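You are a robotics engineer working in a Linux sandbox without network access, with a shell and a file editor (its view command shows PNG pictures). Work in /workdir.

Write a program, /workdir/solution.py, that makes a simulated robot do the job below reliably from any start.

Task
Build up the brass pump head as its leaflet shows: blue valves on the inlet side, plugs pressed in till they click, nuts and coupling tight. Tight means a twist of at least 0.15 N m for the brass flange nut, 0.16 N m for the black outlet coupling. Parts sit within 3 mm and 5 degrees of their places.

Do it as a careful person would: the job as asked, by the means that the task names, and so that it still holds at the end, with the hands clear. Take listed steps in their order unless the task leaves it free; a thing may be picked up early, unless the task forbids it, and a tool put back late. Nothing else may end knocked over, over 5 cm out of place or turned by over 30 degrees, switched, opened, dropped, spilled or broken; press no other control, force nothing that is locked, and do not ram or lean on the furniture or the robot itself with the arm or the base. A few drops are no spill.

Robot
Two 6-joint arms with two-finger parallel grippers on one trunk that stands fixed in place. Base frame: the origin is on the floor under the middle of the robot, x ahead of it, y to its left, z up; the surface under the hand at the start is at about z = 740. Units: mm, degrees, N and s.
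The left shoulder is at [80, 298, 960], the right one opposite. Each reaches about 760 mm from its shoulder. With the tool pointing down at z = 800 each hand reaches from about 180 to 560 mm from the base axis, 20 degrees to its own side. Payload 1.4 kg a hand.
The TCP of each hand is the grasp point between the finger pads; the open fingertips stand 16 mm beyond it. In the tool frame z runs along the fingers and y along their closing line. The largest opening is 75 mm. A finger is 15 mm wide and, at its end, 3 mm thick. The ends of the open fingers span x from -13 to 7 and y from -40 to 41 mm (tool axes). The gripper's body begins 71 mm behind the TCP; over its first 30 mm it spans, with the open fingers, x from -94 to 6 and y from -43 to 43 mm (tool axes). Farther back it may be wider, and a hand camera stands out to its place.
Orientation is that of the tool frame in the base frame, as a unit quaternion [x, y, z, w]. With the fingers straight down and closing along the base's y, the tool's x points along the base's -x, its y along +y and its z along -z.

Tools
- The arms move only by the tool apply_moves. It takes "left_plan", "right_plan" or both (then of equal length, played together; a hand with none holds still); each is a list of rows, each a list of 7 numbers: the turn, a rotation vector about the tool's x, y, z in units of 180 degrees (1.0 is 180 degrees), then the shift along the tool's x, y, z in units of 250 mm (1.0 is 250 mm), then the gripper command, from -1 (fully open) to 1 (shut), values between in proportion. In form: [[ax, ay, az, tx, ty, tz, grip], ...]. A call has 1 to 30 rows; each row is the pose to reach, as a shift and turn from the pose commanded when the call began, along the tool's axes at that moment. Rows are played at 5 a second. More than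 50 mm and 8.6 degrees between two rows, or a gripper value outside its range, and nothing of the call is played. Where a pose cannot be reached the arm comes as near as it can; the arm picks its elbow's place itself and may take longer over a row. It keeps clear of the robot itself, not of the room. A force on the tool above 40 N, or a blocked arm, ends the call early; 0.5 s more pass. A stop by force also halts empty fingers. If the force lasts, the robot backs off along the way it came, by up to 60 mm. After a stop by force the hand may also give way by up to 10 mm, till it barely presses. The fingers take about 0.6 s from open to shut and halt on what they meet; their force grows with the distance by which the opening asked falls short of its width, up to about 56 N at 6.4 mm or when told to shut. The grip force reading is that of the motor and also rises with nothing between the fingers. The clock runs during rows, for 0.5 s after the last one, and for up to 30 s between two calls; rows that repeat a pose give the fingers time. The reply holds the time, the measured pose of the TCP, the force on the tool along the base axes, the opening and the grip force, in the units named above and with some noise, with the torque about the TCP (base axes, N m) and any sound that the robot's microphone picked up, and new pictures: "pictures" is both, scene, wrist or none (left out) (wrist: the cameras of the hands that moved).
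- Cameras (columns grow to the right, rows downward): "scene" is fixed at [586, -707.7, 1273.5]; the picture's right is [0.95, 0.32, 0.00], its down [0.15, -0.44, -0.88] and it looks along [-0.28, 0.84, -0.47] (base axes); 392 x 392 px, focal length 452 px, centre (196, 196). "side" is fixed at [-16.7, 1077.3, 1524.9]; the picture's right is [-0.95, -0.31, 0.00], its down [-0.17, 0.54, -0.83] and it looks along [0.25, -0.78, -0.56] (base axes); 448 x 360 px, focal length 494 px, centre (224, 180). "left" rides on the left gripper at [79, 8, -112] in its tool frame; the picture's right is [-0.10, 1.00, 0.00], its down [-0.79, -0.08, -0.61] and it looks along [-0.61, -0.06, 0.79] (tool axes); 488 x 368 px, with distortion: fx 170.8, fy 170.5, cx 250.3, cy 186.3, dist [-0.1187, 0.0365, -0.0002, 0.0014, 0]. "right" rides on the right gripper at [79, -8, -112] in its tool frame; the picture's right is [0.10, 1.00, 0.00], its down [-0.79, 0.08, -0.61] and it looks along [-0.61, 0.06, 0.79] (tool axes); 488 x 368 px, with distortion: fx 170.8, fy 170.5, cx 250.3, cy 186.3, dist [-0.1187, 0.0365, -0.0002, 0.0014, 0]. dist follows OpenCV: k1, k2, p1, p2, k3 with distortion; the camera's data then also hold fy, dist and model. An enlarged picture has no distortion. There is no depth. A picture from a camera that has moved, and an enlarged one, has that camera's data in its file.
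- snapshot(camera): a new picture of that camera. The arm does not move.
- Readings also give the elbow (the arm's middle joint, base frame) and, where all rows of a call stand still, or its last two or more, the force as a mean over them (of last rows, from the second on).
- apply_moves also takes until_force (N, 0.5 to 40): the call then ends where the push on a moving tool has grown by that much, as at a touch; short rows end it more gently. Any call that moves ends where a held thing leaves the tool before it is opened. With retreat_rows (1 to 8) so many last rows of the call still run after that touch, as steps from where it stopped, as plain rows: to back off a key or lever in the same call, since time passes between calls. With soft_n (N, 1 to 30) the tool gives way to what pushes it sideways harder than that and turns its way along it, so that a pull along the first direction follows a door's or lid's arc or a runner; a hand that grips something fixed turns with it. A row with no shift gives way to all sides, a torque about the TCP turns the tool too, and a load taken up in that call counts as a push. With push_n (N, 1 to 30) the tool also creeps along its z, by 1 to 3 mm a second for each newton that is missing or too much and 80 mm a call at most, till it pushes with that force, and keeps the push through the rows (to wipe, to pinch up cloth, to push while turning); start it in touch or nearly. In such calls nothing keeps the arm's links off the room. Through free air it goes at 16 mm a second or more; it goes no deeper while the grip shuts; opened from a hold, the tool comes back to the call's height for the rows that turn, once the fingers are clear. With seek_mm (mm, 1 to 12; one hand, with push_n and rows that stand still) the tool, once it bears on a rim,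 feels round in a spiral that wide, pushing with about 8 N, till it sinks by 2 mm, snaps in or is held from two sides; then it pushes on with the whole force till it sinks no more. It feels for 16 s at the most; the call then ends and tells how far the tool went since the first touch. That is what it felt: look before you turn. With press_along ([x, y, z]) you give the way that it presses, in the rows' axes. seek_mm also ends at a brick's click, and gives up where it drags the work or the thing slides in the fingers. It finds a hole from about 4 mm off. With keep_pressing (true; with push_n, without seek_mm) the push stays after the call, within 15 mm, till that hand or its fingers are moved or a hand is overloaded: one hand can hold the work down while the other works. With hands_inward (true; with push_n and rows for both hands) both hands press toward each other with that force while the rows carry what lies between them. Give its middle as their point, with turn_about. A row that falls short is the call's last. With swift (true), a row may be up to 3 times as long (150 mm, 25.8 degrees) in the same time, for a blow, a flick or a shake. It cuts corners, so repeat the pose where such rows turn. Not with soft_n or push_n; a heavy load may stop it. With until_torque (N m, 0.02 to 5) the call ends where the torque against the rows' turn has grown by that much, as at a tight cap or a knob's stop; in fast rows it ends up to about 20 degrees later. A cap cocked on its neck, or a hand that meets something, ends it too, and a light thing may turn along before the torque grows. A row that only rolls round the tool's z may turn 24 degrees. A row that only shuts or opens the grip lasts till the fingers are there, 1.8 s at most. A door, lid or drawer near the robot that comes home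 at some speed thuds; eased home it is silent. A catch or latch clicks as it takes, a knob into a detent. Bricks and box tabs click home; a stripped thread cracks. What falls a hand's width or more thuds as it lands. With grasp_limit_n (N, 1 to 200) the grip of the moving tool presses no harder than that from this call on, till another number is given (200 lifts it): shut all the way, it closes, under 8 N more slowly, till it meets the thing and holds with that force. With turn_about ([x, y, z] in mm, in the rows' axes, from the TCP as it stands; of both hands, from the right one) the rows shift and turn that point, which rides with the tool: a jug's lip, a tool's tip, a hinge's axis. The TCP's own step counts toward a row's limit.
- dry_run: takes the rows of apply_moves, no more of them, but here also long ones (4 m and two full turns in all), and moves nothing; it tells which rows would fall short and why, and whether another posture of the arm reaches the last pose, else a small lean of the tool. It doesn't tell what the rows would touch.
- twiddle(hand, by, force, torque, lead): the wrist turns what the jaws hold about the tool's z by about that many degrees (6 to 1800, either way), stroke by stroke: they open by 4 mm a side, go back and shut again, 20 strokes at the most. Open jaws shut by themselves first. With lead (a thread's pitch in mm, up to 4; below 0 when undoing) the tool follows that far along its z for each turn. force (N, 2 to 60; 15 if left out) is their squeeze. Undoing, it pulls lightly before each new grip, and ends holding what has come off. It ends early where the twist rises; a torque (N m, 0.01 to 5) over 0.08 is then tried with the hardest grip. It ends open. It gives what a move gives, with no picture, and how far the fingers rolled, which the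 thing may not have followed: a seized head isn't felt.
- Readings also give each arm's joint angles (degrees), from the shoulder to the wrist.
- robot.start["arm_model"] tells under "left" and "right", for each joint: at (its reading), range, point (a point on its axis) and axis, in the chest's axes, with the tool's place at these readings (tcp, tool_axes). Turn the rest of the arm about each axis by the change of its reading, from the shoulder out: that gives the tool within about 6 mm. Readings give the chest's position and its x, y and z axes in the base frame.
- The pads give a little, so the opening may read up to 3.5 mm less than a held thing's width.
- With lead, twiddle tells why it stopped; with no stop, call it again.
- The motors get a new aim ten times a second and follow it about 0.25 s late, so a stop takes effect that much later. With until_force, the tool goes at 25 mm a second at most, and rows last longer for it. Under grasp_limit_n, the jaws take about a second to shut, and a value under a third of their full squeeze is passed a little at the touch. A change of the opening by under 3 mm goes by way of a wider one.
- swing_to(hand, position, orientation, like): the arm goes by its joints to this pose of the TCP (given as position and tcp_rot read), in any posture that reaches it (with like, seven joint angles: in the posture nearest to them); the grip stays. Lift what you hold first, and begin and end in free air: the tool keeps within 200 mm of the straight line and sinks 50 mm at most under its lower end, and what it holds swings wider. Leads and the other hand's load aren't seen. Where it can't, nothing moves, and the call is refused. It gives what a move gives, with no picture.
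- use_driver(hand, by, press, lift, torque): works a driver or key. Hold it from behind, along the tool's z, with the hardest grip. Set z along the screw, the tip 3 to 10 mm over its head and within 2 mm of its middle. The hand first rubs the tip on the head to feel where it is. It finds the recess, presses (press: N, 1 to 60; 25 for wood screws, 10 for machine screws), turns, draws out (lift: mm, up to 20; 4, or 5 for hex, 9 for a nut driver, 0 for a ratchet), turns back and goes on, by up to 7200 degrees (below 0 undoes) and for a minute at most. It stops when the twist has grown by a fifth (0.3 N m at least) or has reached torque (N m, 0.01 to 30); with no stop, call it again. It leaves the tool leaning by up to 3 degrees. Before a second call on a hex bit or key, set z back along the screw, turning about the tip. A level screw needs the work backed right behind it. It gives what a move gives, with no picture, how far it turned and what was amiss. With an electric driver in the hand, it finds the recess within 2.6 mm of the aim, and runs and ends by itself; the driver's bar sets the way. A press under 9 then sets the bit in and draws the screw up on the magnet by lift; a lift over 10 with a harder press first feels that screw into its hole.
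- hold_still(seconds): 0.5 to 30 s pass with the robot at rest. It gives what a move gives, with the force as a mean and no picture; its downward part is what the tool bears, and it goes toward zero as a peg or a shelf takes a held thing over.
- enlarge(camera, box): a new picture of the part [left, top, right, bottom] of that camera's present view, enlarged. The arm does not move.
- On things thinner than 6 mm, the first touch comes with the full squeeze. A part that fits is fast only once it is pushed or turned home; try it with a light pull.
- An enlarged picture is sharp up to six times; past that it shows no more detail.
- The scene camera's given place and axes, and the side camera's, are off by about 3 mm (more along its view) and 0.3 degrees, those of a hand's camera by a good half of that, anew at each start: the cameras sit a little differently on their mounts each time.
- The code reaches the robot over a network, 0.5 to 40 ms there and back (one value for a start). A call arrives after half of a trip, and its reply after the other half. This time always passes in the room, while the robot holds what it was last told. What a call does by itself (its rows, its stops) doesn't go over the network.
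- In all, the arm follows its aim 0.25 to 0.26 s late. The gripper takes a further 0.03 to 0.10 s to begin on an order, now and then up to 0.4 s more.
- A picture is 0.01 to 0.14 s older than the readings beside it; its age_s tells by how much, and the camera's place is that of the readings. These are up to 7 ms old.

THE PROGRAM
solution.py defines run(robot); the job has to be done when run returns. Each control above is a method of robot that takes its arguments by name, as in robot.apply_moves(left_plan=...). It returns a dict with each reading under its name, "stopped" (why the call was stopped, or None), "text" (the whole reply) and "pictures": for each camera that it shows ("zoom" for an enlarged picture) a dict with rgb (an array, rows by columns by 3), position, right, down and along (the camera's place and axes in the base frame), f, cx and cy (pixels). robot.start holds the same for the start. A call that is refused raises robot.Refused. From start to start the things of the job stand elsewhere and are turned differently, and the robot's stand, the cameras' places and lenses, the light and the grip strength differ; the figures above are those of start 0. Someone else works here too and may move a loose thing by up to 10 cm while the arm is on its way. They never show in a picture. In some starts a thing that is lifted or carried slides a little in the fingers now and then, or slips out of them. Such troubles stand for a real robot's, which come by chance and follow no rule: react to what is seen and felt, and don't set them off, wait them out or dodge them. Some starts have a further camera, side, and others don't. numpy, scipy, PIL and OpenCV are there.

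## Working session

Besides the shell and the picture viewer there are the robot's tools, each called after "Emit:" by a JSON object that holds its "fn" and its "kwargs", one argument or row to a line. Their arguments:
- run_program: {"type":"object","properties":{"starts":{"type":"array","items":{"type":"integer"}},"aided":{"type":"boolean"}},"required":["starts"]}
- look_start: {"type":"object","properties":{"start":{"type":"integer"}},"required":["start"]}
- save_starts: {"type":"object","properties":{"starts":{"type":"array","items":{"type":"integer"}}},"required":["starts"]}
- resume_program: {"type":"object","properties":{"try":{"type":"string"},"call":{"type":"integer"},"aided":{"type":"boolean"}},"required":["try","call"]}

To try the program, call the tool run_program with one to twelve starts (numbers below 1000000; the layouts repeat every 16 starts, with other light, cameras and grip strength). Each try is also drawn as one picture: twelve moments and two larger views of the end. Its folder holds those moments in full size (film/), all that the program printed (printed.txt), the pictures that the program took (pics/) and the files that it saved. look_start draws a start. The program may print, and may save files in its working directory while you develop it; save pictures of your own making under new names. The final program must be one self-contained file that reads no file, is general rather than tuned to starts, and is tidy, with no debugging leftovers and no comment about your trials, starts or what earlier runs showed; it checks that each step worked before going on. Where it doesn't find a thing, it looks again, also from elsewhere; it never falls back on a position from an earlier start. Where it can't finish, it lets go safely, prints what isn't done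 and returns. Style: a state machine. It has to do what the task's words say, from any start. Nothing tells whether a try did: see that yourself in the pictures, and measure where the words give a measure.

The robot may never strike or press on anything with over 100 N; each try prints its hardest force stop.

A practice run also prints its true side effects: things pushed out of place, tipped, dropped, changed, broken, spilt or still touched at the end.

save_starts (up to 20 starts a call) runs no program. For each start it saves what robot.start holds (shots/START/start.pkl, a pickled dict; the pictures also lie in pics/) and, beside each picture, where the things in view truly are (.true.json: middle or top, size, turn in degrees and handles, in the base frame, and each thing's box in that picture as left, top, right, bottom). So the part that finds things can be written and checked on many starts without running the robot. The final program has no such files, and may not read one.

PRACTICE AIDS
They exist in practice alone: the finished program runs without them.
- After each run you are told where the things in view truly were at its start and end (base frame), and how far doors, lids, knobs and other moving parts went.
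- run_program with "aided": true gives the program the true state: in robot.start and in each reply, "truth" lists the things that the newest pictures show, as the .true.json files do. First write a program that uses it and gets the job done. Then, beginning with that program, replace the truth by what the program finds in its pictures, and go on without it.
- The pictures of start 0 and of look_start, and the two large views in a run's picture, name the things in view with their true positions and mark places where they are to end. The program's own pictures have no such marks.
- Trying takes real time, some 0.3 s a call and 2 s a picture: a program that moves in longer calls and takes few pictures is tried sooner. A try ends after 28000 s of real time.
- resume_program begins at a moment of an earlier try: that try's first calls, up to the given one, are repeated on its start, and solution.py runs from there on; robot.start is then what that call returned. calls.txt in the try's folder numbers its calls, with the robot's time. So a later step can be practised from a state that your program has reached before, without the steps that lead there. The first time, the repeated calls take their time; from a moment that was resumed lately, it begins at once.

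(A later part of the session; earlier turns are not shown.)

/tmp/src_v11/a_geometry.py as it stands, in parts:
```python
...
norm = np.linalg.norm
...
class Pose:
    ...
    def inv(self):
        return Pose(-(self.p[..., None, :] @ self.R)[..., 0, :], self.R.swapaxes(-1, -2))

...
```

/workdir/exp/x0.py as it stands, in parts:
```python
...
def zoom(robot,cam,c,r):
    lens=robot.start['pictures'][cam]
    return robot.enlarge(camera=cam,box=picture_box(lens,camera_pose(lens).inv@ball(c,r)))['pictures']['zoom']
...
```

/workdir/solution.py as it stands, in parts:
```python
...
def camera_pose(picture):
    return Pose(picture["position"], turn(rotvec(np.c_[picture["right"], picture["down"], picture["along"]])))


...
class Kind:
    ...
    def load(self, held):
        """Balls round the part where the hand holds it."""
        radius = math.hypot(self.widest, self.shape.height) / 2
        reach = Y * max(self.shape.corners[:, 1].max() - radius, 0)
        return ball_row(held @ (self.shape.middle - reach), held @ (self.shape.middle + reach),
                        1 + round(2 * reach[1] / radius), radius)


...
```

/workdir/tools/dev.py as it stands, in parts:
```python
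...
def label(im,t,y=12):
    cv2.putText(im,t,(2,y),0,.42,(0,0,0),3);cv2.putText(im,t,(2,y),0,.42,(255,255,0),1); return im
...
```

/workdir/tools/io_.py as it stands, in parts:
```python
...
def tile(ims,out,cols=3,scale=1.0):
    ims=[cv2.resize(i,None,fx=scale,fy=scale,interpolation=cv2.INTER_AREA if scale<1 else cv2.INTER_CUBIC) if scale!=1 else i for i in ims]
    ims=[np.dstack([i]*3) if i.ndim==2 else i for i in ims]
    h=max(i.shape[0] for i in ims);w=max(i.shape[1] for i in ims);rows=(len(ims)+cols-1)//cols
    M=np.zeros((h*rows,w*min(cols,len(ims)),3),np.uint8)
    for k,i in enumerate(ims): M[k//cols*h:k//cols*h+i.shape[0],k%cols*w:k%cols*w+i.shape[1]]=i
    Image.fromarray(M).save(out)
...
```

```bash
cd /workdir && ./py tools/raw.py 034_start178 128,192,220,243 0 v178 2 600
cat > /tmp/ends.py <<'E'
from dev import *
ims=[]
for s in sys.argv[3:]:
    d=f'runs/{sys.argv[2]}_start{s}'
    fs=sorted(glob.glob(d+'/pics/*zoom.png'),key=lambda f:int(os.path.basename(f).split('_')[0]))
    im=np.array(Image.open(fs[-1]).convert('RGB')); k=520/max(im.shape[:2])
    ims.append(label(cv2.resize(((im/255.)**.7*255).astype(np.uint8),None,fx=k,fy=k,interpolation=cv2.INTER_AREA),s))
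tile(ims,f'view/{sys.argv[1]}.png',3)
E
cp /tmp/ends.py tools/ends.py; ./py tools/ends.py endA 034 216 172 173 174 175 176; ./py tools/ends.py endB 034 177 178 179 180 181 182
```

```text
206 206
```

View /workdir/view/v178.png

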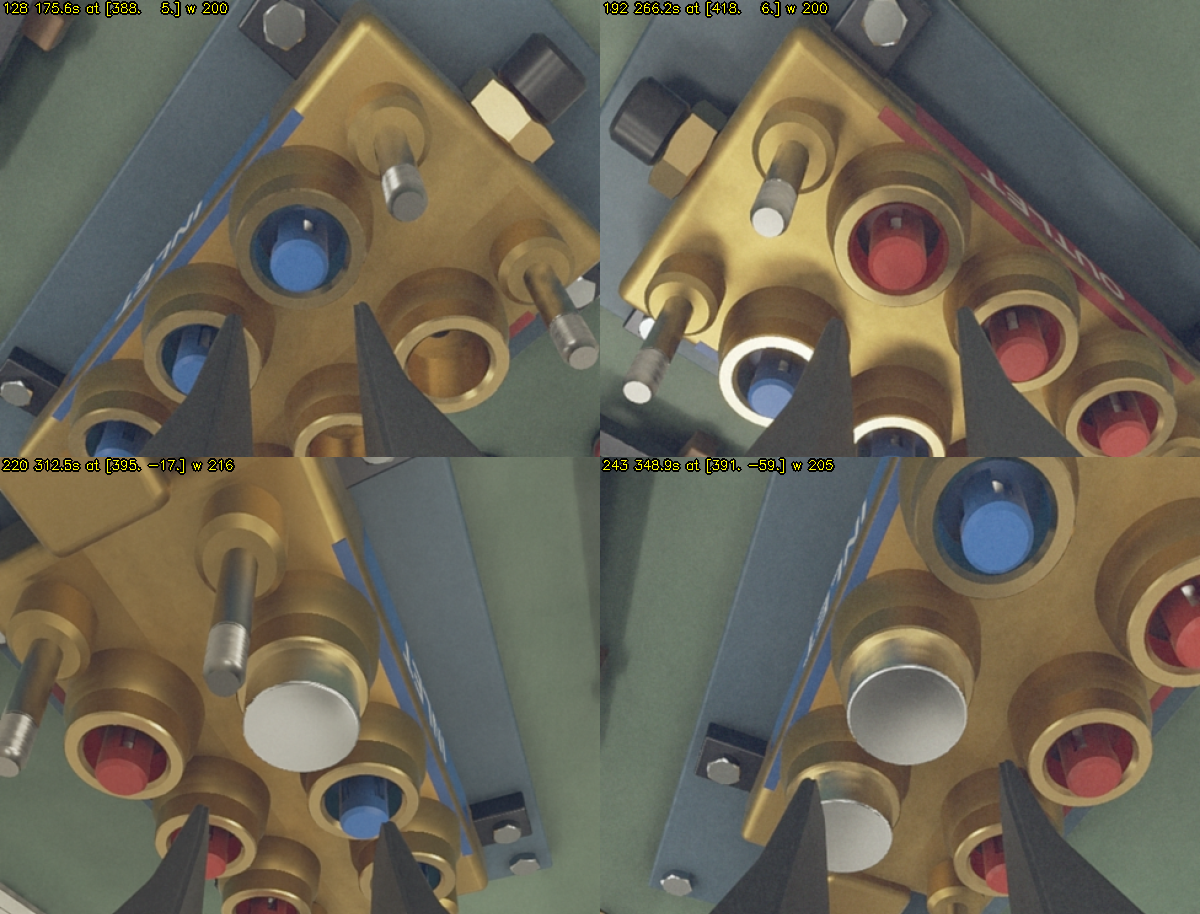

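View /workdir/view/endA.png

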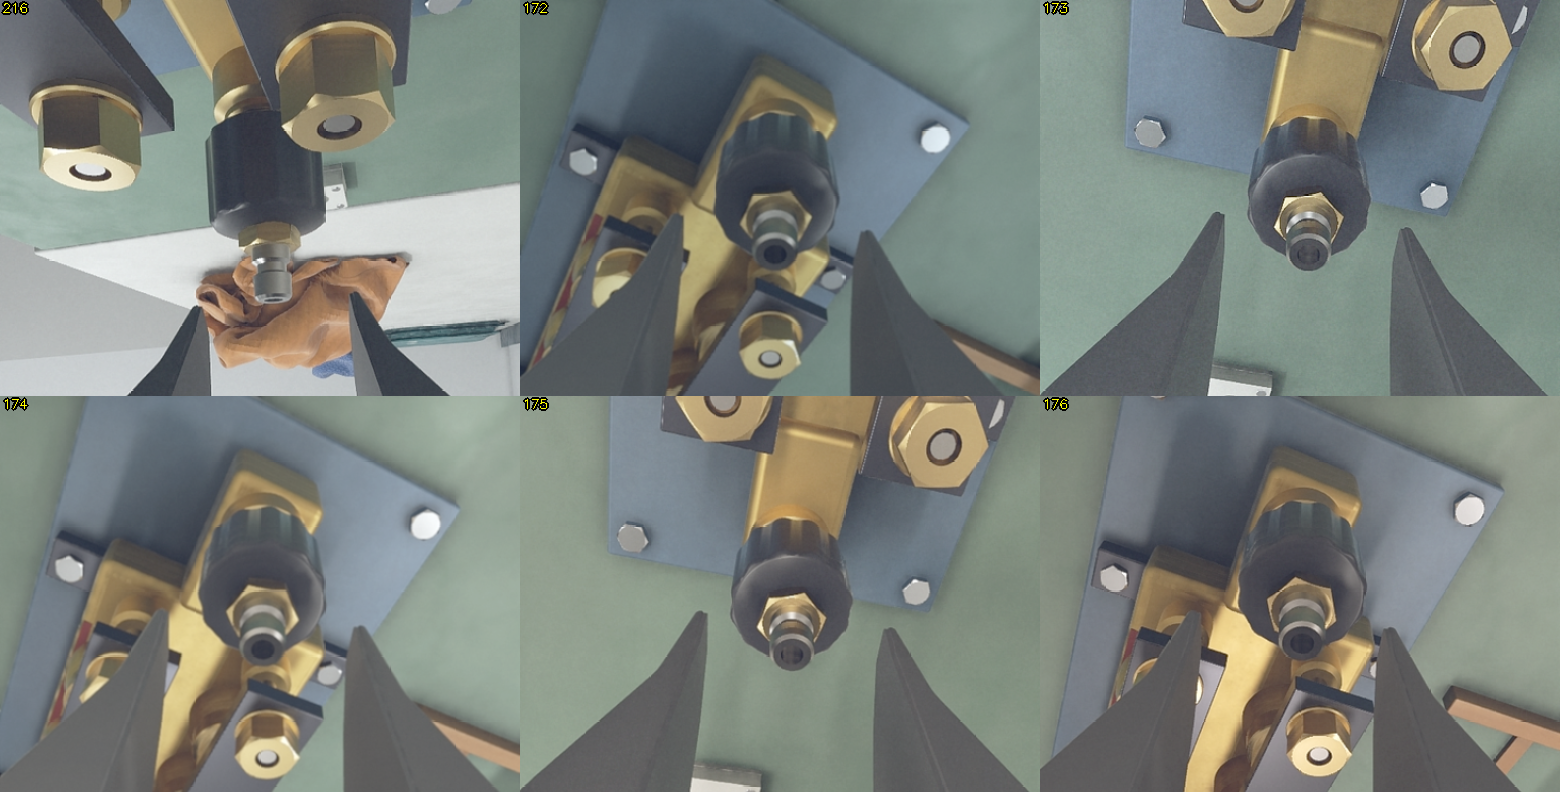

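View /workdir/view/endB.png

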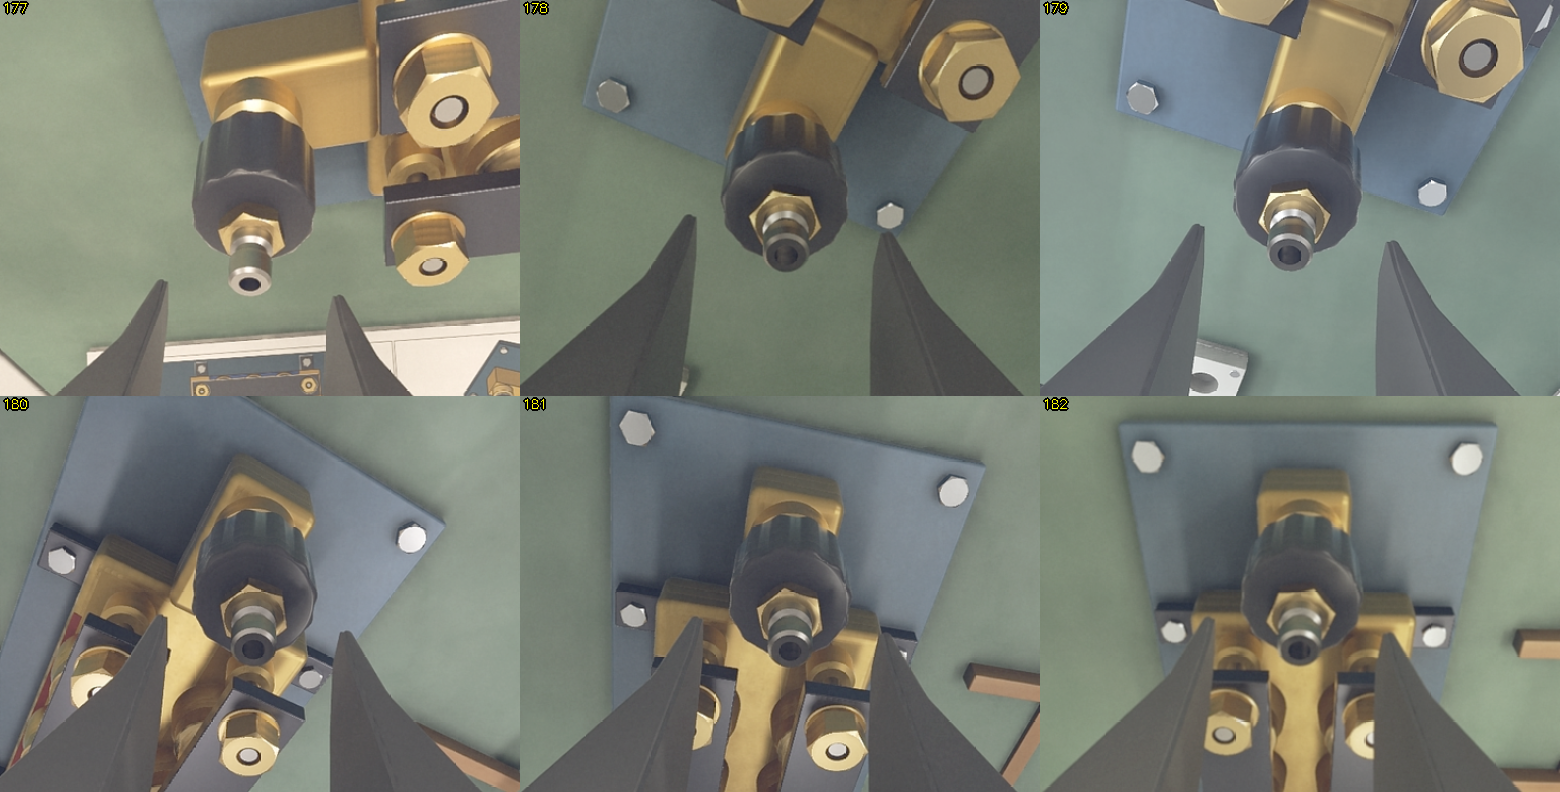

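```bash
cd /workdir && cat > tools/nuts.py <<'E'
from dev import *
ims=[]
for s in sys.argv[3:]:
    d=f'runs/{sys.argv[2]}_start{s}'; calls=[l.split() for l in open(d+'/calls.txt') if l[0].isdigit()]
    E=[c for c in calls if c[3]=='enlarge']; fs=sorted(glob.glob(d+'/pics/*zoom.png'),key=lambda f:int(os.path.basename(f).split('_')[0]))
    n=min(len(E),len(fs)); E=E[-n:]; fs=fs[-n:]
    N=[int(c[0]) for c in E]
    pos=[]
    for f in fs:
        J=json.load(open(f[:-3]+'json')); J=J.get('camera',J) if isinstance(J.get('camera'),dict) else J; pos.append(camera_pose(J).p)
    pick=[i for i in range(1,n) if N[i]-N[i-1]>24 and (i==n-1 or N[i+1]-N[i]<24)]
    print(s,len(E),[(N[i],N[i]-N[i-1]) for i in pick])
    for i in (pick[-5:]):
        im=np.array(Image.open(fs[i]).convert('RGB')); k=320/max(im.shape[:2])
        ims.append(label(cv2.resize(((im/255.)**.7*255).astype(np.uint8),None,fx=k,fy=k,interpolation=cv2.INTER_AREA),f'{s}:{N[i]}'))
tile(ims,f'view/{sys.argv[1]}.png',5)
E
./py tools/nuts.py nutsA 034 216 172 173 174 175 176; ./py tools/nuts.py nutsB 034 177 178 179 180 181 182; sed -n '/^class Job/,$p' solution.py | head -460
```

```text
216 254 [(509, 30), (662, 48), (976, 30), (1176, 47), (1215, 29), (1400, 25)]
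172 217 [(499, 32), (645, 52), (752, 28), (906, 50), (1098, 41)]
173 235 [(600, 32), (746, 48), (858, 32), (1010, 52), (1245, 82)]
174 219 [(491, 32), (667, 74), (774, 30), (940, 56), (1128, 92)]
175 228 [(538, 33), (694, 53), (804, 32), (965, 62), (1088, 26)]
176 212 [(528, 33), (696, 63), (808, 31), (957, 46), (1547, 218)]
177 229 [(518, 32), (661, 45), (820, 32), (1005, 55), (1139, 32)]
178 206 [(488, 35), (653, 67), (783, 33), (927, 46)]
179 201 [(492, 32), (645, 61), (674, 26), (758, 30), (920, 61), (1270, 196)]
180 192 [(468, 30), (631, 60), (749, 32), (919, 68), (1161, 150)]
181 198 [(468, 32), (635, 68), (666, 26), (755, 31), (924, 68), (1222, 94)]
182 215 [(514, 33), (675, 63), (788, 32), (933, 48), (1075, 45)]
class Job:
    def __init__(self, robot):
        self.robot = robot
        self.arms = [Arm(robot, "left"), Arm(robot, "right")]
        self.steps = [Step(kind, place) for kind in KINDS for place in kind.places]
        self.done = []
        self.bench = self.plan = self.held = self.last_seen = None
        self.approaches = self.pecks = 0

    @property
    def step(self):
        return self.steps[0]

    @property
    def kind(self):
        return self.step.kind

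    @property
    def seat(self):
        return self.bench.seat(self.kind, self.step.place)

    @property
    def rim(self):
        return self.seat.shifted((self.kind.rim - self.kind.seat) * Z)

    @property
    def span(self):
        """From the middle of the part to the holes by which it goes on."""
        return STUD_Y * (self.kind is COVERS)

    @property
    def height(self):
        """Of the held part's base over the mat, at its higher end."""
        return (self.arm.tool @ self.held @ np.outer([-self.span, self.span], Y))[:, 2].max() - MAT_Z

    @property
    def proud(self):
        """How far the part on its place stands over its seat."""
        return self.step.pose.p[2] - self.seat.p[2]

    @property
    def home(self):
        """Whether the part on its place is right down; a screwed one has to be tight at the end of its thread."""
        kind, step = self.kind, self.step
        if not kind.twist:
            return self.proud < 1.8 or step.felt_home
        thread_left = min(self.proud, kind.entered - kind.seat - step.turns * kind.pitch)
        return step.tight and thread_left < 0.7 * min(step.tight, 3)

    @property
    def gripping(self):
        return self.arm.opening == 0 and self.kind.width - 4.5 < self.arm.width < self.kind.widest + 2

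    def use(self, arm):
        if arm is not self.arm:
            self.take_posture(self.arm.rest)
            arm.anchor()
        self.arm = arm

    def open_to(self, opening):
        if abs(self.arm.width - opening) > 3:
            self.arm.grip(opening)

    def take_posture(self, goal):
        """Travels with the part that is held, or clear of the one that was left on its place."""
        load = NO_LOAD if self.held is None else self.kind.load(self.held)
        left = [Part(step.kind, step.pose) for step in self.steps[:1] if step.pose is not None and self.held is None]
        travel(self.bench, self.arm, goal, load, left)

    def go_to(self, tool):
        self.take_posture(self.arm.calibration.joints(tool))

    def rise(self, height):
        self.arm.glide(self.arm.tool.shifted(height * Z))

    def shut(self, limit=200):
        self.arm.grip(0, limit)
        if not self.gripping:
            raise Mishap(f"the fingers didn't close on the {self.kind.name}")

    def let_go(self):
        self.arm.grip(min(self.arm.width + 11, OPEN))
        self.held = None
        self.rise(35)

    def best_lookout(self, point):
        return min(self.arms, key=lambda arm: lookout(self.bench, arm, point)[0])

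    def look_down(self, arm, point):
        self.use(arm)
        arm.opening = OPEN
        self.take_posture(lookout(self.bench, arm, point)[1])
        self.bench.sight(arm, arm.look(self.bench.head @ HEAD.corners))
        self.bench.scan(arm, point, 190)

    def seating_cost(self, arm, held):
        if abs(held.up[1]) > 0.37:
            return math.inf
        return best_seating(self.bench, arm, self.kind, held, self.step.place)[1]

    def set_down_cost(self, arm, held):
        return best_set_down(self.bench, arm, self.kind, held)[1]

    def plans(self, parts):
        """Ways to go on with one of these parts: to seat it, to set it down better, or to draw it out."""
        bench, spurned = self.bench, self.bench.failed_grips
        for part in (part for part in parts if part.upright):
            yield plan_pick(bench, self.arms, part, self.seating_cost, spurned)
        for part in parts:
            yield plan_pick(bench, self.arms, part, self.set_down_cost, spurned)
        for part in parts:
            yield (plan_drag if self.kind is COVERS else plan_rake)(bench, self.arms, part)

    def watch_part(self, also=np.zeros((0, 3))):
        """Looks how the part sits in the fingers; gives the rest of a picture that also shows these points."""
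        arm, shape = self.arm, self.kind.shape
        view = arm.look(np.r_[also, arm.tool @ self.held @ (shape.corners + 14 * unit(shape.corners - shape.middle))])
        prior = arm.mount.inv @ self.held
        fit = fit_edges(view, shape, prior, prior, spread_about(self.held, PAD, 0.6, [0.5, 0.7, 0.5]))
        best = fit.support + 0.06
        for held, doubt in slides(self.kind, self.held) if fit.support < 0.7 else ():
            slid = fit_shape(view, shape, arm.mount.inv @ held, doubt)
            score = slid.support - 0.01 * max(surprise(held, doubt, arm.mount @ slid.pose) - 4, 0)
            if score > best:
                fit, best = slid, score
        if fit.support > 0.4:
            self.held = arm.mount @ fit.pose
        elif not self.gripping:
            raise Mishap(f"the {self.kind.name} has slipped")
        view.hide(arm.mount.inv @ self.held @ shape.corners, 1.5)
        return view

    def watch_work(self):
        """Looks at the held part and at the head behind it, and tells whether the head was made out."""
        return self.bench.sight(self.arm, self.watch_part(ball(self.rim.p, 60)))

    def see_in_place(self):
        """Looks for the part on its place and notes how it stands; tells whether it is there."""
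        kind, step = self.kind, self.step
        if unit(self.arm.tool @ self.arm.mount.p - self.seat.p)[2] > 0.965:    # heights don't show from straight above
            return False
        view = self.arm.look(np.r_[ball(self.seat @ kind.shape.middle, 55), self.seat @ (1.1 * kind.shape.corners)])
        if view is None:
            return False
        view.screens = [(kind.shape, self.seat)]
        if not self.bench.sight(self.arm, view):
            return False
        view.screens = [(self.bench.built, self.bench.head)]
        lowest = Pose(self.seat.p) @ spin(Z, self.seat.yaw if kind is COVERS else step.pose.yaw)
        guesses = [view.pose.inv @ lowest.shifted(rise * Z) for rise in np.arange(0, kind.rim - kind.seat + 1, 2)]
        doubt = spread([0.3, 0.3, 2], [0.3, 0.3, 15 if kind is NUTS else 0.3])
        fit = max((fit_edges(view, kind.shape, guess, guess, doubt) for guess in guesses), key=lambda fit: fit.support)
        higher = (view.pose @ fit.pose).p[2] - step.pose.p[2]
        if fit.support > 0.45 and (abs(higher) > 3 or not kind.pitch):    # else counted turns are more exact
            step.pose = step.pose.shifted(higher * Z)
        return fit.support > 0.45

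    def count_turn(self, start):
        """Notes how far the part has been screwed on since the hand had this heading, and gives that angle."""
        end = self.plan.heading(self.arm.tool)
        turns = (start - end) / (2 * math.pi)
        self.step.turns += turns
        self.step.pose = Pose(self.seat.p + max(self.proud - turns * self.kind.pitch, 0) * Z) @ spin(Z, end)
        return start - end

    def see_from(self, tool):
        self.go_to(tool)
        return self.see_in_place()

    def find_head(self):
        """Finds the pump head in any camera, if need be after turning the arms, and parks them."""
        for azimuth in (1, 0.3, -0.3, 1):
            cameras = sorted(self.robot.start["pictures"], key=lambda name: name in ("left", "right"))
            head = next(filter(None, (find_head(self.robot, camera) for camera in cameras)), None)
            for arm in self.arms:
                arm.follow([arm.rest * [1 if head else azimuth, 1, 1, 1, 1, 1]])
                arm.anchor()
            if head:
                self.bench = Bench(head)
                return State.SURVEY
        print("The pump head wasn't found.")
        return State.FINISH

    def survey(self):
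        """Looks over the whole mat, each time from other points."""
        points = self.bench.head @ (SURVEY_POINTS + 50 * bool(self.step.surveys) * ring(1, 2.4 * self.step.surveys))
        self.step.surveys += 1
        looks = [(self.best_lookout(point), point) for point in points]
        for arm, point in sorted(looks, key=lambda look: look[0] is not self.arm):
            self.look_down(arm, point)
        return State.CHOOSE

    def search(self):
        """Looks round where the part was last."""
        point = np.r_[self.last_seen[:2], MAT_Z]
        at_hand = math.isfinite(lookout(self.bench, self.arm, point)[0])
        self.look_down(self.arm if at_hand else self.best_lookout(point), point)
        return State.CHOOSE

    def choose(self):
        """Picks the part for the next place."""
        self.bench.build_up((step.kind, step.place) for step in self.done + self.steps[1:] if step.pose is not None)
        if self.steps and self.step.pose is not None:
            return State.ENGAGE
        if not self.steps or self.step.tries >= MOST_TRIES:
            return State.FINISH
        self.step.tries += 1
        self.approaches = self.pecks = 0
        parts = sorted((part for part in self.bench.parts if part.kind is self.kind), key=lambda part: -part.score)
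        needed = sum(step.kind is self.kind and step.pose is None for step in self.steps)
        parts = sorted(parts[:needed], key=lambda part: norm(part.middle - self.seat.p))
        self.plan = next(filter(None, self.plans(parts)), None)
        if self.plan:
            return State.APPROACH
        print(f"No {self.kind.name} can be taken." if parts else f"No loose {self.kind.name} was seen.")
        return State.SURVEY if self.step.surveys < 3 else State.FINISH

    def approach(self):
        """Goes over the part, looks at it again and plans anew."""
        plan, part, bench = self.plan, self.plan.part, self.bench
        self.last_seen = part.middle
        if self.kind is COVERS:
            self.look_down(plan.arm, part.middle)
        else:
            self.use(plan.arm)
            self.open_to(plan.opening)
            for out in (0, 25, 50, 75):
                hover = plan.hover.shifted(out * (X + 0.5 * Z))
                eye = hover @ self.arm.mount.p
                if np.isinf(STAND.cast(eye, unit(part.pose @ part.kind.shape.corners - 10 * X - eye))[0]).all():
                    break
            self.go_to(hover)
            if plan.track is not None or math.pi - hover.tilt > FLATTEST - DEG:
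                bench.gauge(self.arm, part)
            bench.scan(self.arm, part.middle, 100)
        bench.parts = [other for other in bench.parts if other is not part]
        alike = [kind for kind in KINDS if kind.stuffs == self.kind.stuffs]
        part = bench.inspect(self.arm, part.middle, part.heading, alike, expected=True)
        self.plan = next(filter(None, self.plans([part] if part and part.kind is self.kind else [])), None)
        if not self.plan:
            raise Mishap(f"the {self.kind.name} doesn't lie as it did")
        self.approaches += 1
        changed = self.plan.arm is not self.arm or norm(plan.tool.twist_to(self.plan.tool)[3:]) > 35 * DEG
        if changed and self.approaches < 3:
            return State.APPROACH
        return State.GRASP if self.plan.track is None else State.DRAG

    def drag(self):
        """Draws a part along with the tips of the shut fingers, to where it can be taken."""
        self.use(self.plan.arm)
        arm, plan = self.arm, self.plan
        self.open_to(0)
        self.go_to(plan.hover)
        arm.glide(plan.tool.shifted(6 * Z), 0.15, rest=1)
        trim(arm, Pose(HEEL), Pose(plan.tool @ HEEL), 0, 1.5)
        sink(arm, HEEL, 14)
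        self.bench.parts.remove(plan.part)
        track = np.linspace(plan.track[:-1], plan.track[1:], 2, endpoint=False, axis=1).reshape(-1, 3)
        arm.play(bearing_along(arm, arm.tool.shifted(track - 2 * Z), HEEL, 2 + 1.2 * self.kind.weight))
        arm.glide(arm.tool.shifted(HOVER * way_off(arm.tool)))
        self.last_seen = plan.part.middle + 0.7 * plan.track[-1]
        return State.SEARCH

    def grasp(self):
        """Takes the part and lifts it."""
        self.use(self.plan.arm)
        arm, plan = self.arm, self.plan
        self.open_to(plan.opening)
        self.bench.failed_grips.append(plan.tool)
        off = arm.tool.twist_to(plan.hover)
        if norm(off[:3]) > 5 or norm(off[3:]) > 5 * DEG:
            self.go_to(plan.hover)
        arm.glide(plan.tool, 0.15, rest=1)
        self.bench.parts.remove(plan.part)
        self.shut()
        self.bench.failed_grips.pop()
        held = arm.tool.inv @ plan.part.pose
        self.held = held.shifted(-Y * (held @ self.kind.shape.middle)[1])
        arm.weight = self.kind.weight
        arm.glide(plan.hover)
        self.watch_part()
        return State.CARRY if plan.part.upright else State.SET_DOWN

    def set_down(self):
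        """Puts the part on a free spot of the mat, to take it anew."""
        arm = self.arm
        tool, cost = best_set_down(self.bench, arm, self.kind, self.held)
        if not math.isfinite(cost):
            raise Mishap(f"there is no room to put the {self.kind.name} down")
        self.go_to(tool.shifted(HOVER * Z))
        arm.glide(tool.shifted(4 * Z), 0.15)
        sink(arm, PAD.p, arm.tool.p[2] - tool.p[2] + 4)
        self.last_seen = arm.tool @ self.held @ self.kind.shape.middle
        self.let_go()
        return State.SEARCH

    def carry(self):
        """Brings the part over its place."""
        if not math.isfinite(self.seating_cost(self.arm, self.held)):
            return State.SET_DOWN
        tool = best_seating(self.bench, self.arm, self.kind, self.held, self.step.place)[0]
        self.go_to(tool.shifted((self.kind.rim - self.kind.seat + 30) * Z))
        self.watch_work()
        self.arm.heard = ""
        return State.ALIGN

    def align(self):
        """Lowers the part, upright, to just over the rim, and looks closely."""
        yaw = (self.arm.tool @ self.held).yaw
        self.step.pose = Pose(self.rim.p) @ spin(Z, yaw - wrap(yaw - self.seat.yaw, math.pi) * bool(self.span))
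        self.arm.glide(self.step.pose.shifted((6 + self.span / 30) * Z) @ self.held.inv, 0.15, rest=1)
        if not self.watch_work():
            raise Mishap(f"the head doesn't show behind the {self.kind.name}")
        return State.INSERT

    def insert(self):
        """Lets the part sink in lightly; if it doesn't go in, it is lifted for another try.

        A close fit is found by swaying. A plug is aimed at the top of its valve, and pressed till it clicks.
        """
        arm, kind = self.arm, self.kind
        goal = self.rim.shifted(PECKS[self.pecks] + 6 * (kind is PLUGS) * Z)
        if trim(arm, self.held, goal, self.span, 0.8):
            sink(arm, self.held.p, MAT_Z + self.height - goal.p[2] + 11)
            outward = unit((goal.p - arm.chain.foot) * (X + Y))
            for way in [outward, np.cross(Z, outward)] * (kind in (PLUGS, COUPLINGS)):
                if self.height > kind.rim - 3.3:
                    sway(arm, self.held.p, way)
        centred = norm(((arm.tool @ self.held).p - self.rim.p)[:2]) < 6
        if centred and kind.entered + 3 < self.height < kind.rim - 3.3:
            arm.glide(arm.tool.shifted((kind.entered - 1.5 - self.height) * Z), 0.1, rest=1)
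        if centred and self.height < min(kind.entered + 4, kind.rim - 3.3):
            self.step.pose = self.step.pose.shifted((kind.entered - kind.rim) * Z)
            if kind is not PLUGS or press(arm, self.held.p, 19):
                return State.RELEASE
        self.pecks += 1
        if self.pecks == len(PECKS):
            raise Mishap(f"the {kind.name} doesn't go in")
        self.rise(kind.rim + 16 - self.height)
        return State.ALIGN

    def release(self):
        """Lets go of the part in its place; a cover is nudged till it has sunk."""
        arm = self.arm
        if self.kind is COVERS:
            arm.grip(self.kind.width + 6)
            self.held, self.step.left_at = None, arm.tool
            sway = np.outer([13, -13, 13, 0], arm.tool.R[:, 1] * (X + Y))
            arm.follow(arm.calibration.joints(arm.tool.shifted(sway)), 0.15)
        self.let_go()
        return State.CHECK

    def check(self):
        """Looks whether the part is where it belongs."""
        kind, step = self.kind, self.step
        if not (self.see_in_place() or any(map(self.see_from, vantages(self.bench, self.arm, kind, step.place)))):
            step.pose, self.last_seen = None, self.seat.p
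            raise Mishap(f"the {kind.name} isn't in its place")
        if not self.home:
            return State.ENGAGE if kind.twist else State.PUSH
        self.done.append(self.steps.pop(0))
        return State.CHOOSE

    def push(self):
        """Presses on a part that stands proud, with the shut fingers."""
        arm = self.arm
        self.step.pushes += 1
        if self.step.pushes > 6:
            return State.FINISH
        if self.step.left_at is not None and self.step.pushes % 3:
            self.open_to(self.kind.width + 13)
            self.go_to(self.step.left_at.shifted(30 * Z))
            arm.glide(self.step.left_at, 0.15, rest=1)
            return State.RELEASE
        arm.grip(0)
        arm.heard = ""
        arm.glide(arm.tool.shifted(self.step.pose.p + (self.kind.shape.height + 5) * Z - arm.tool @ (TIP * Z)), 0.15)
        sink(arm, TIP * Z, 8 + self.proud)
        press(arm, TIP * Z, 22 if self.kind is PLUGS else 7)
        self.step.felt_home = (arm.tool @ (TIP * Z))[2] < self.seat.p[2] + self.kind.shape.height + 1.5
        self.rise(35)
        arm.grip(OPEN / 2)
        return State.CHECK

    def engage(self):
        """Puts the open fingers round the part that is to be screwed on."""
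        self.plan = plan_strokes(self.bench, self.arms, self.kind, self.step.place)
        if not self.plan:
            raise Mishap(f"there is no room to turn the {self.kind.name}")
        self.use(self.plan.arm)
        self.open_to(self.kind.widest + 16)
        heading = self.plan.start(self.step.pose)
        self.go_to(self.plan.tool(self.step.pose, heading).shifted(30 * Z))
        self.see_in_place()
        self.arm.glide(self.plan.tool(self.step.pose, heading), 0.15, rest=1)
        return State.SCREW

    def screw(self):
        """Makes one stroke, with a grip that slips before the thread is harmed."""
        arm, step, strokes = self.arm, self.step, self.plan
        step.strokes += 1
        if step.strokes > 100 or step.turns > 16 or step.tight > 5:
            return State.FINISH
        off = arm.tool.p - strokes.tool(step.pose, strokes.heading(arm.tool)).p
        if norm(off[:2]) > 10:
            raise Mishap(f"the fingers aren't round the {self.kind.name}")
        if off[2] > 2.5:
            sink(arm, PAD.p, off[2])
        self.shut(30)
        start = strokes.heading(arm.tool)
        waits = any(other.kind is NUTS and other.place[0] == step.place[0] and other.pose is None
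                    for other in self.steps)
        to_go = 2 * math.pi * (self.proud - SNUG * waits) / self.kind.pitch
        resisted = to_go < 10 * DEG or stroke(arm, step.pose.p, min(start - strokes.last, to_go), self.kind.pitch)
        arrived = self.count_turn(start) > to_go - 10 * DEG
        if waits and arrived:
            self.let_go()
            self.steps.insert(1, self.steps.pop(0))
            return State.CHOOSE
        return State.TIGHTEN if resisted or arrived else State.REGRIP

    def regrip(self):
        """Opens and swings back for the next stroke, with a look at the part's height now and then."""
        arm, step, strokes = self.arm, self.step, self.plan
        arm.grip(self.kind.widest + 16)
        headings = np.linspace(strokes.heading(arm.tool), strokes.start(step.pose), 20)
        arm.follow(arm.calibration.joints(strokes.tool(step.pose, headings)), 0.95)
        if step.strokes % 5 == 0:
            self.see_in_place()
        return State.SCREW

    def tighten(self):
        """Draws the part tight; if it turns freely after all, the strokes go on."""
        arm = self.arm
        self.shut()
        start = self.plan.heading(arm.tool)
        tight = wrench(arm, self.step.pose.p, start - self.plan.last, self.kind.twist + WRIST_FRICTION)
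        arm.play([arm.q + BALANCE])
        self.count_turn(start)
        if not tight:
            return State.REGRIP
        self.step.tight += 1
        self.let_go()
        return State.CHECK

    def recover(self):
        """Gets the hand clear after a mishap, and finds out how things stand."""
        if not self.steps or self.bench is None or self.step.mishaps >= 2 * MOST_TRIES:
            return State.FINISH
        self.step.mishaps += 1
        holding = self.arm.opening == 0 and self.arm.width > 3
        if self.held is not None and holding:
            self.step.pose = None
            self.rise(30)
            return State.SET_DOWN
        if self.held is not None:
            self.held, self.last_seen = None, self.arm.tool.p
        if holding:
            self.let_go()
```

```bash
cd /workdir && cat > tools/nuts.py <<'E'
from dev import *
C={'216':((545,97),-45),'172':((404.5,82.5),-90),'173':((404.5,-117.5),-90),'174':((404.5,33),-90),'175':((404.5,-117),-90),'176':((404.5,33),-90),'177':((504.5,32.5),-90),'178':((404.5,-17),-90),'179':((404.5,-67),-90),'180':((404.5,33),-90),'181':((404.5,-17),-90),'182':((455,-17),-90)}
ims=[]
for s in sys.argv[3:]:
    d=f'runs/{sys.argv[2]}_start{s}'; calls=[l.split() for l in open(d+'/calls.txt') if l[0].isdigit()]
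    E=[c for c in calls if c[3]=='enlarge']; fs=sorted(glob.glob(d+'/pics/*zoom.png'),key=lambda f:int(os.path.basename(f).split('_')[0]))
    n=min(len(E),len(fs)); E=E[-n:]; fs=fs[-n:]
    N=[int(c[0]) for c in E]; Js=[]
    for f in fs:
        J=json.load(open(f[:-3]+'json')); Js.append(J.get('camera',J) if isinstance(J.get('camera'),dict) else J)
    c,a=C[s]; a=np.radians(a); u=np.array([np.cos(a),np.sin(a)]); v=np.array([-u[1],u[0]])
    for su,sv in [(1,1),(1,-1),(-1,1),(-1,-1)]:
        p=np.r_[np.array(c)+76*su*u+27*sv*v,823]; best=None
        for i,J in enumerate(Js):
            P=camera_pose(J); q=P.inv@p
            if q[2]<40 or norm(q)>260: continue
            x,y=J['f']*q[0]/q[2]+J['cx'],J['f']*q[1]/q[2]+J['cy']; W,H=Image.open(fs[i]).size
            if abs(x-W/2)<.2*W and abs(y-H/2)<.25*H: best=i
        im=np.array(Image.open(fs[best]).convert('RGB')); k=390/max(im.shape[:2])
        ims.append(label(cv2.resize(((im/255.)**.7*255).astype(np.uint8),None,fx=k,fy=k,interpolation=cv2.INTER_AREA),f'{s}:{N[best]} {p[:2].round()}'))
tile(ims,f'view/{sys.argv[1]}.png',4)
E
./py tools/nuts.py nutsA 034 216 172 173 174 175 176; ./py tools/nuts.py nutsB 034 177 178 179 180 181 182
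```

```text
(no output)
```

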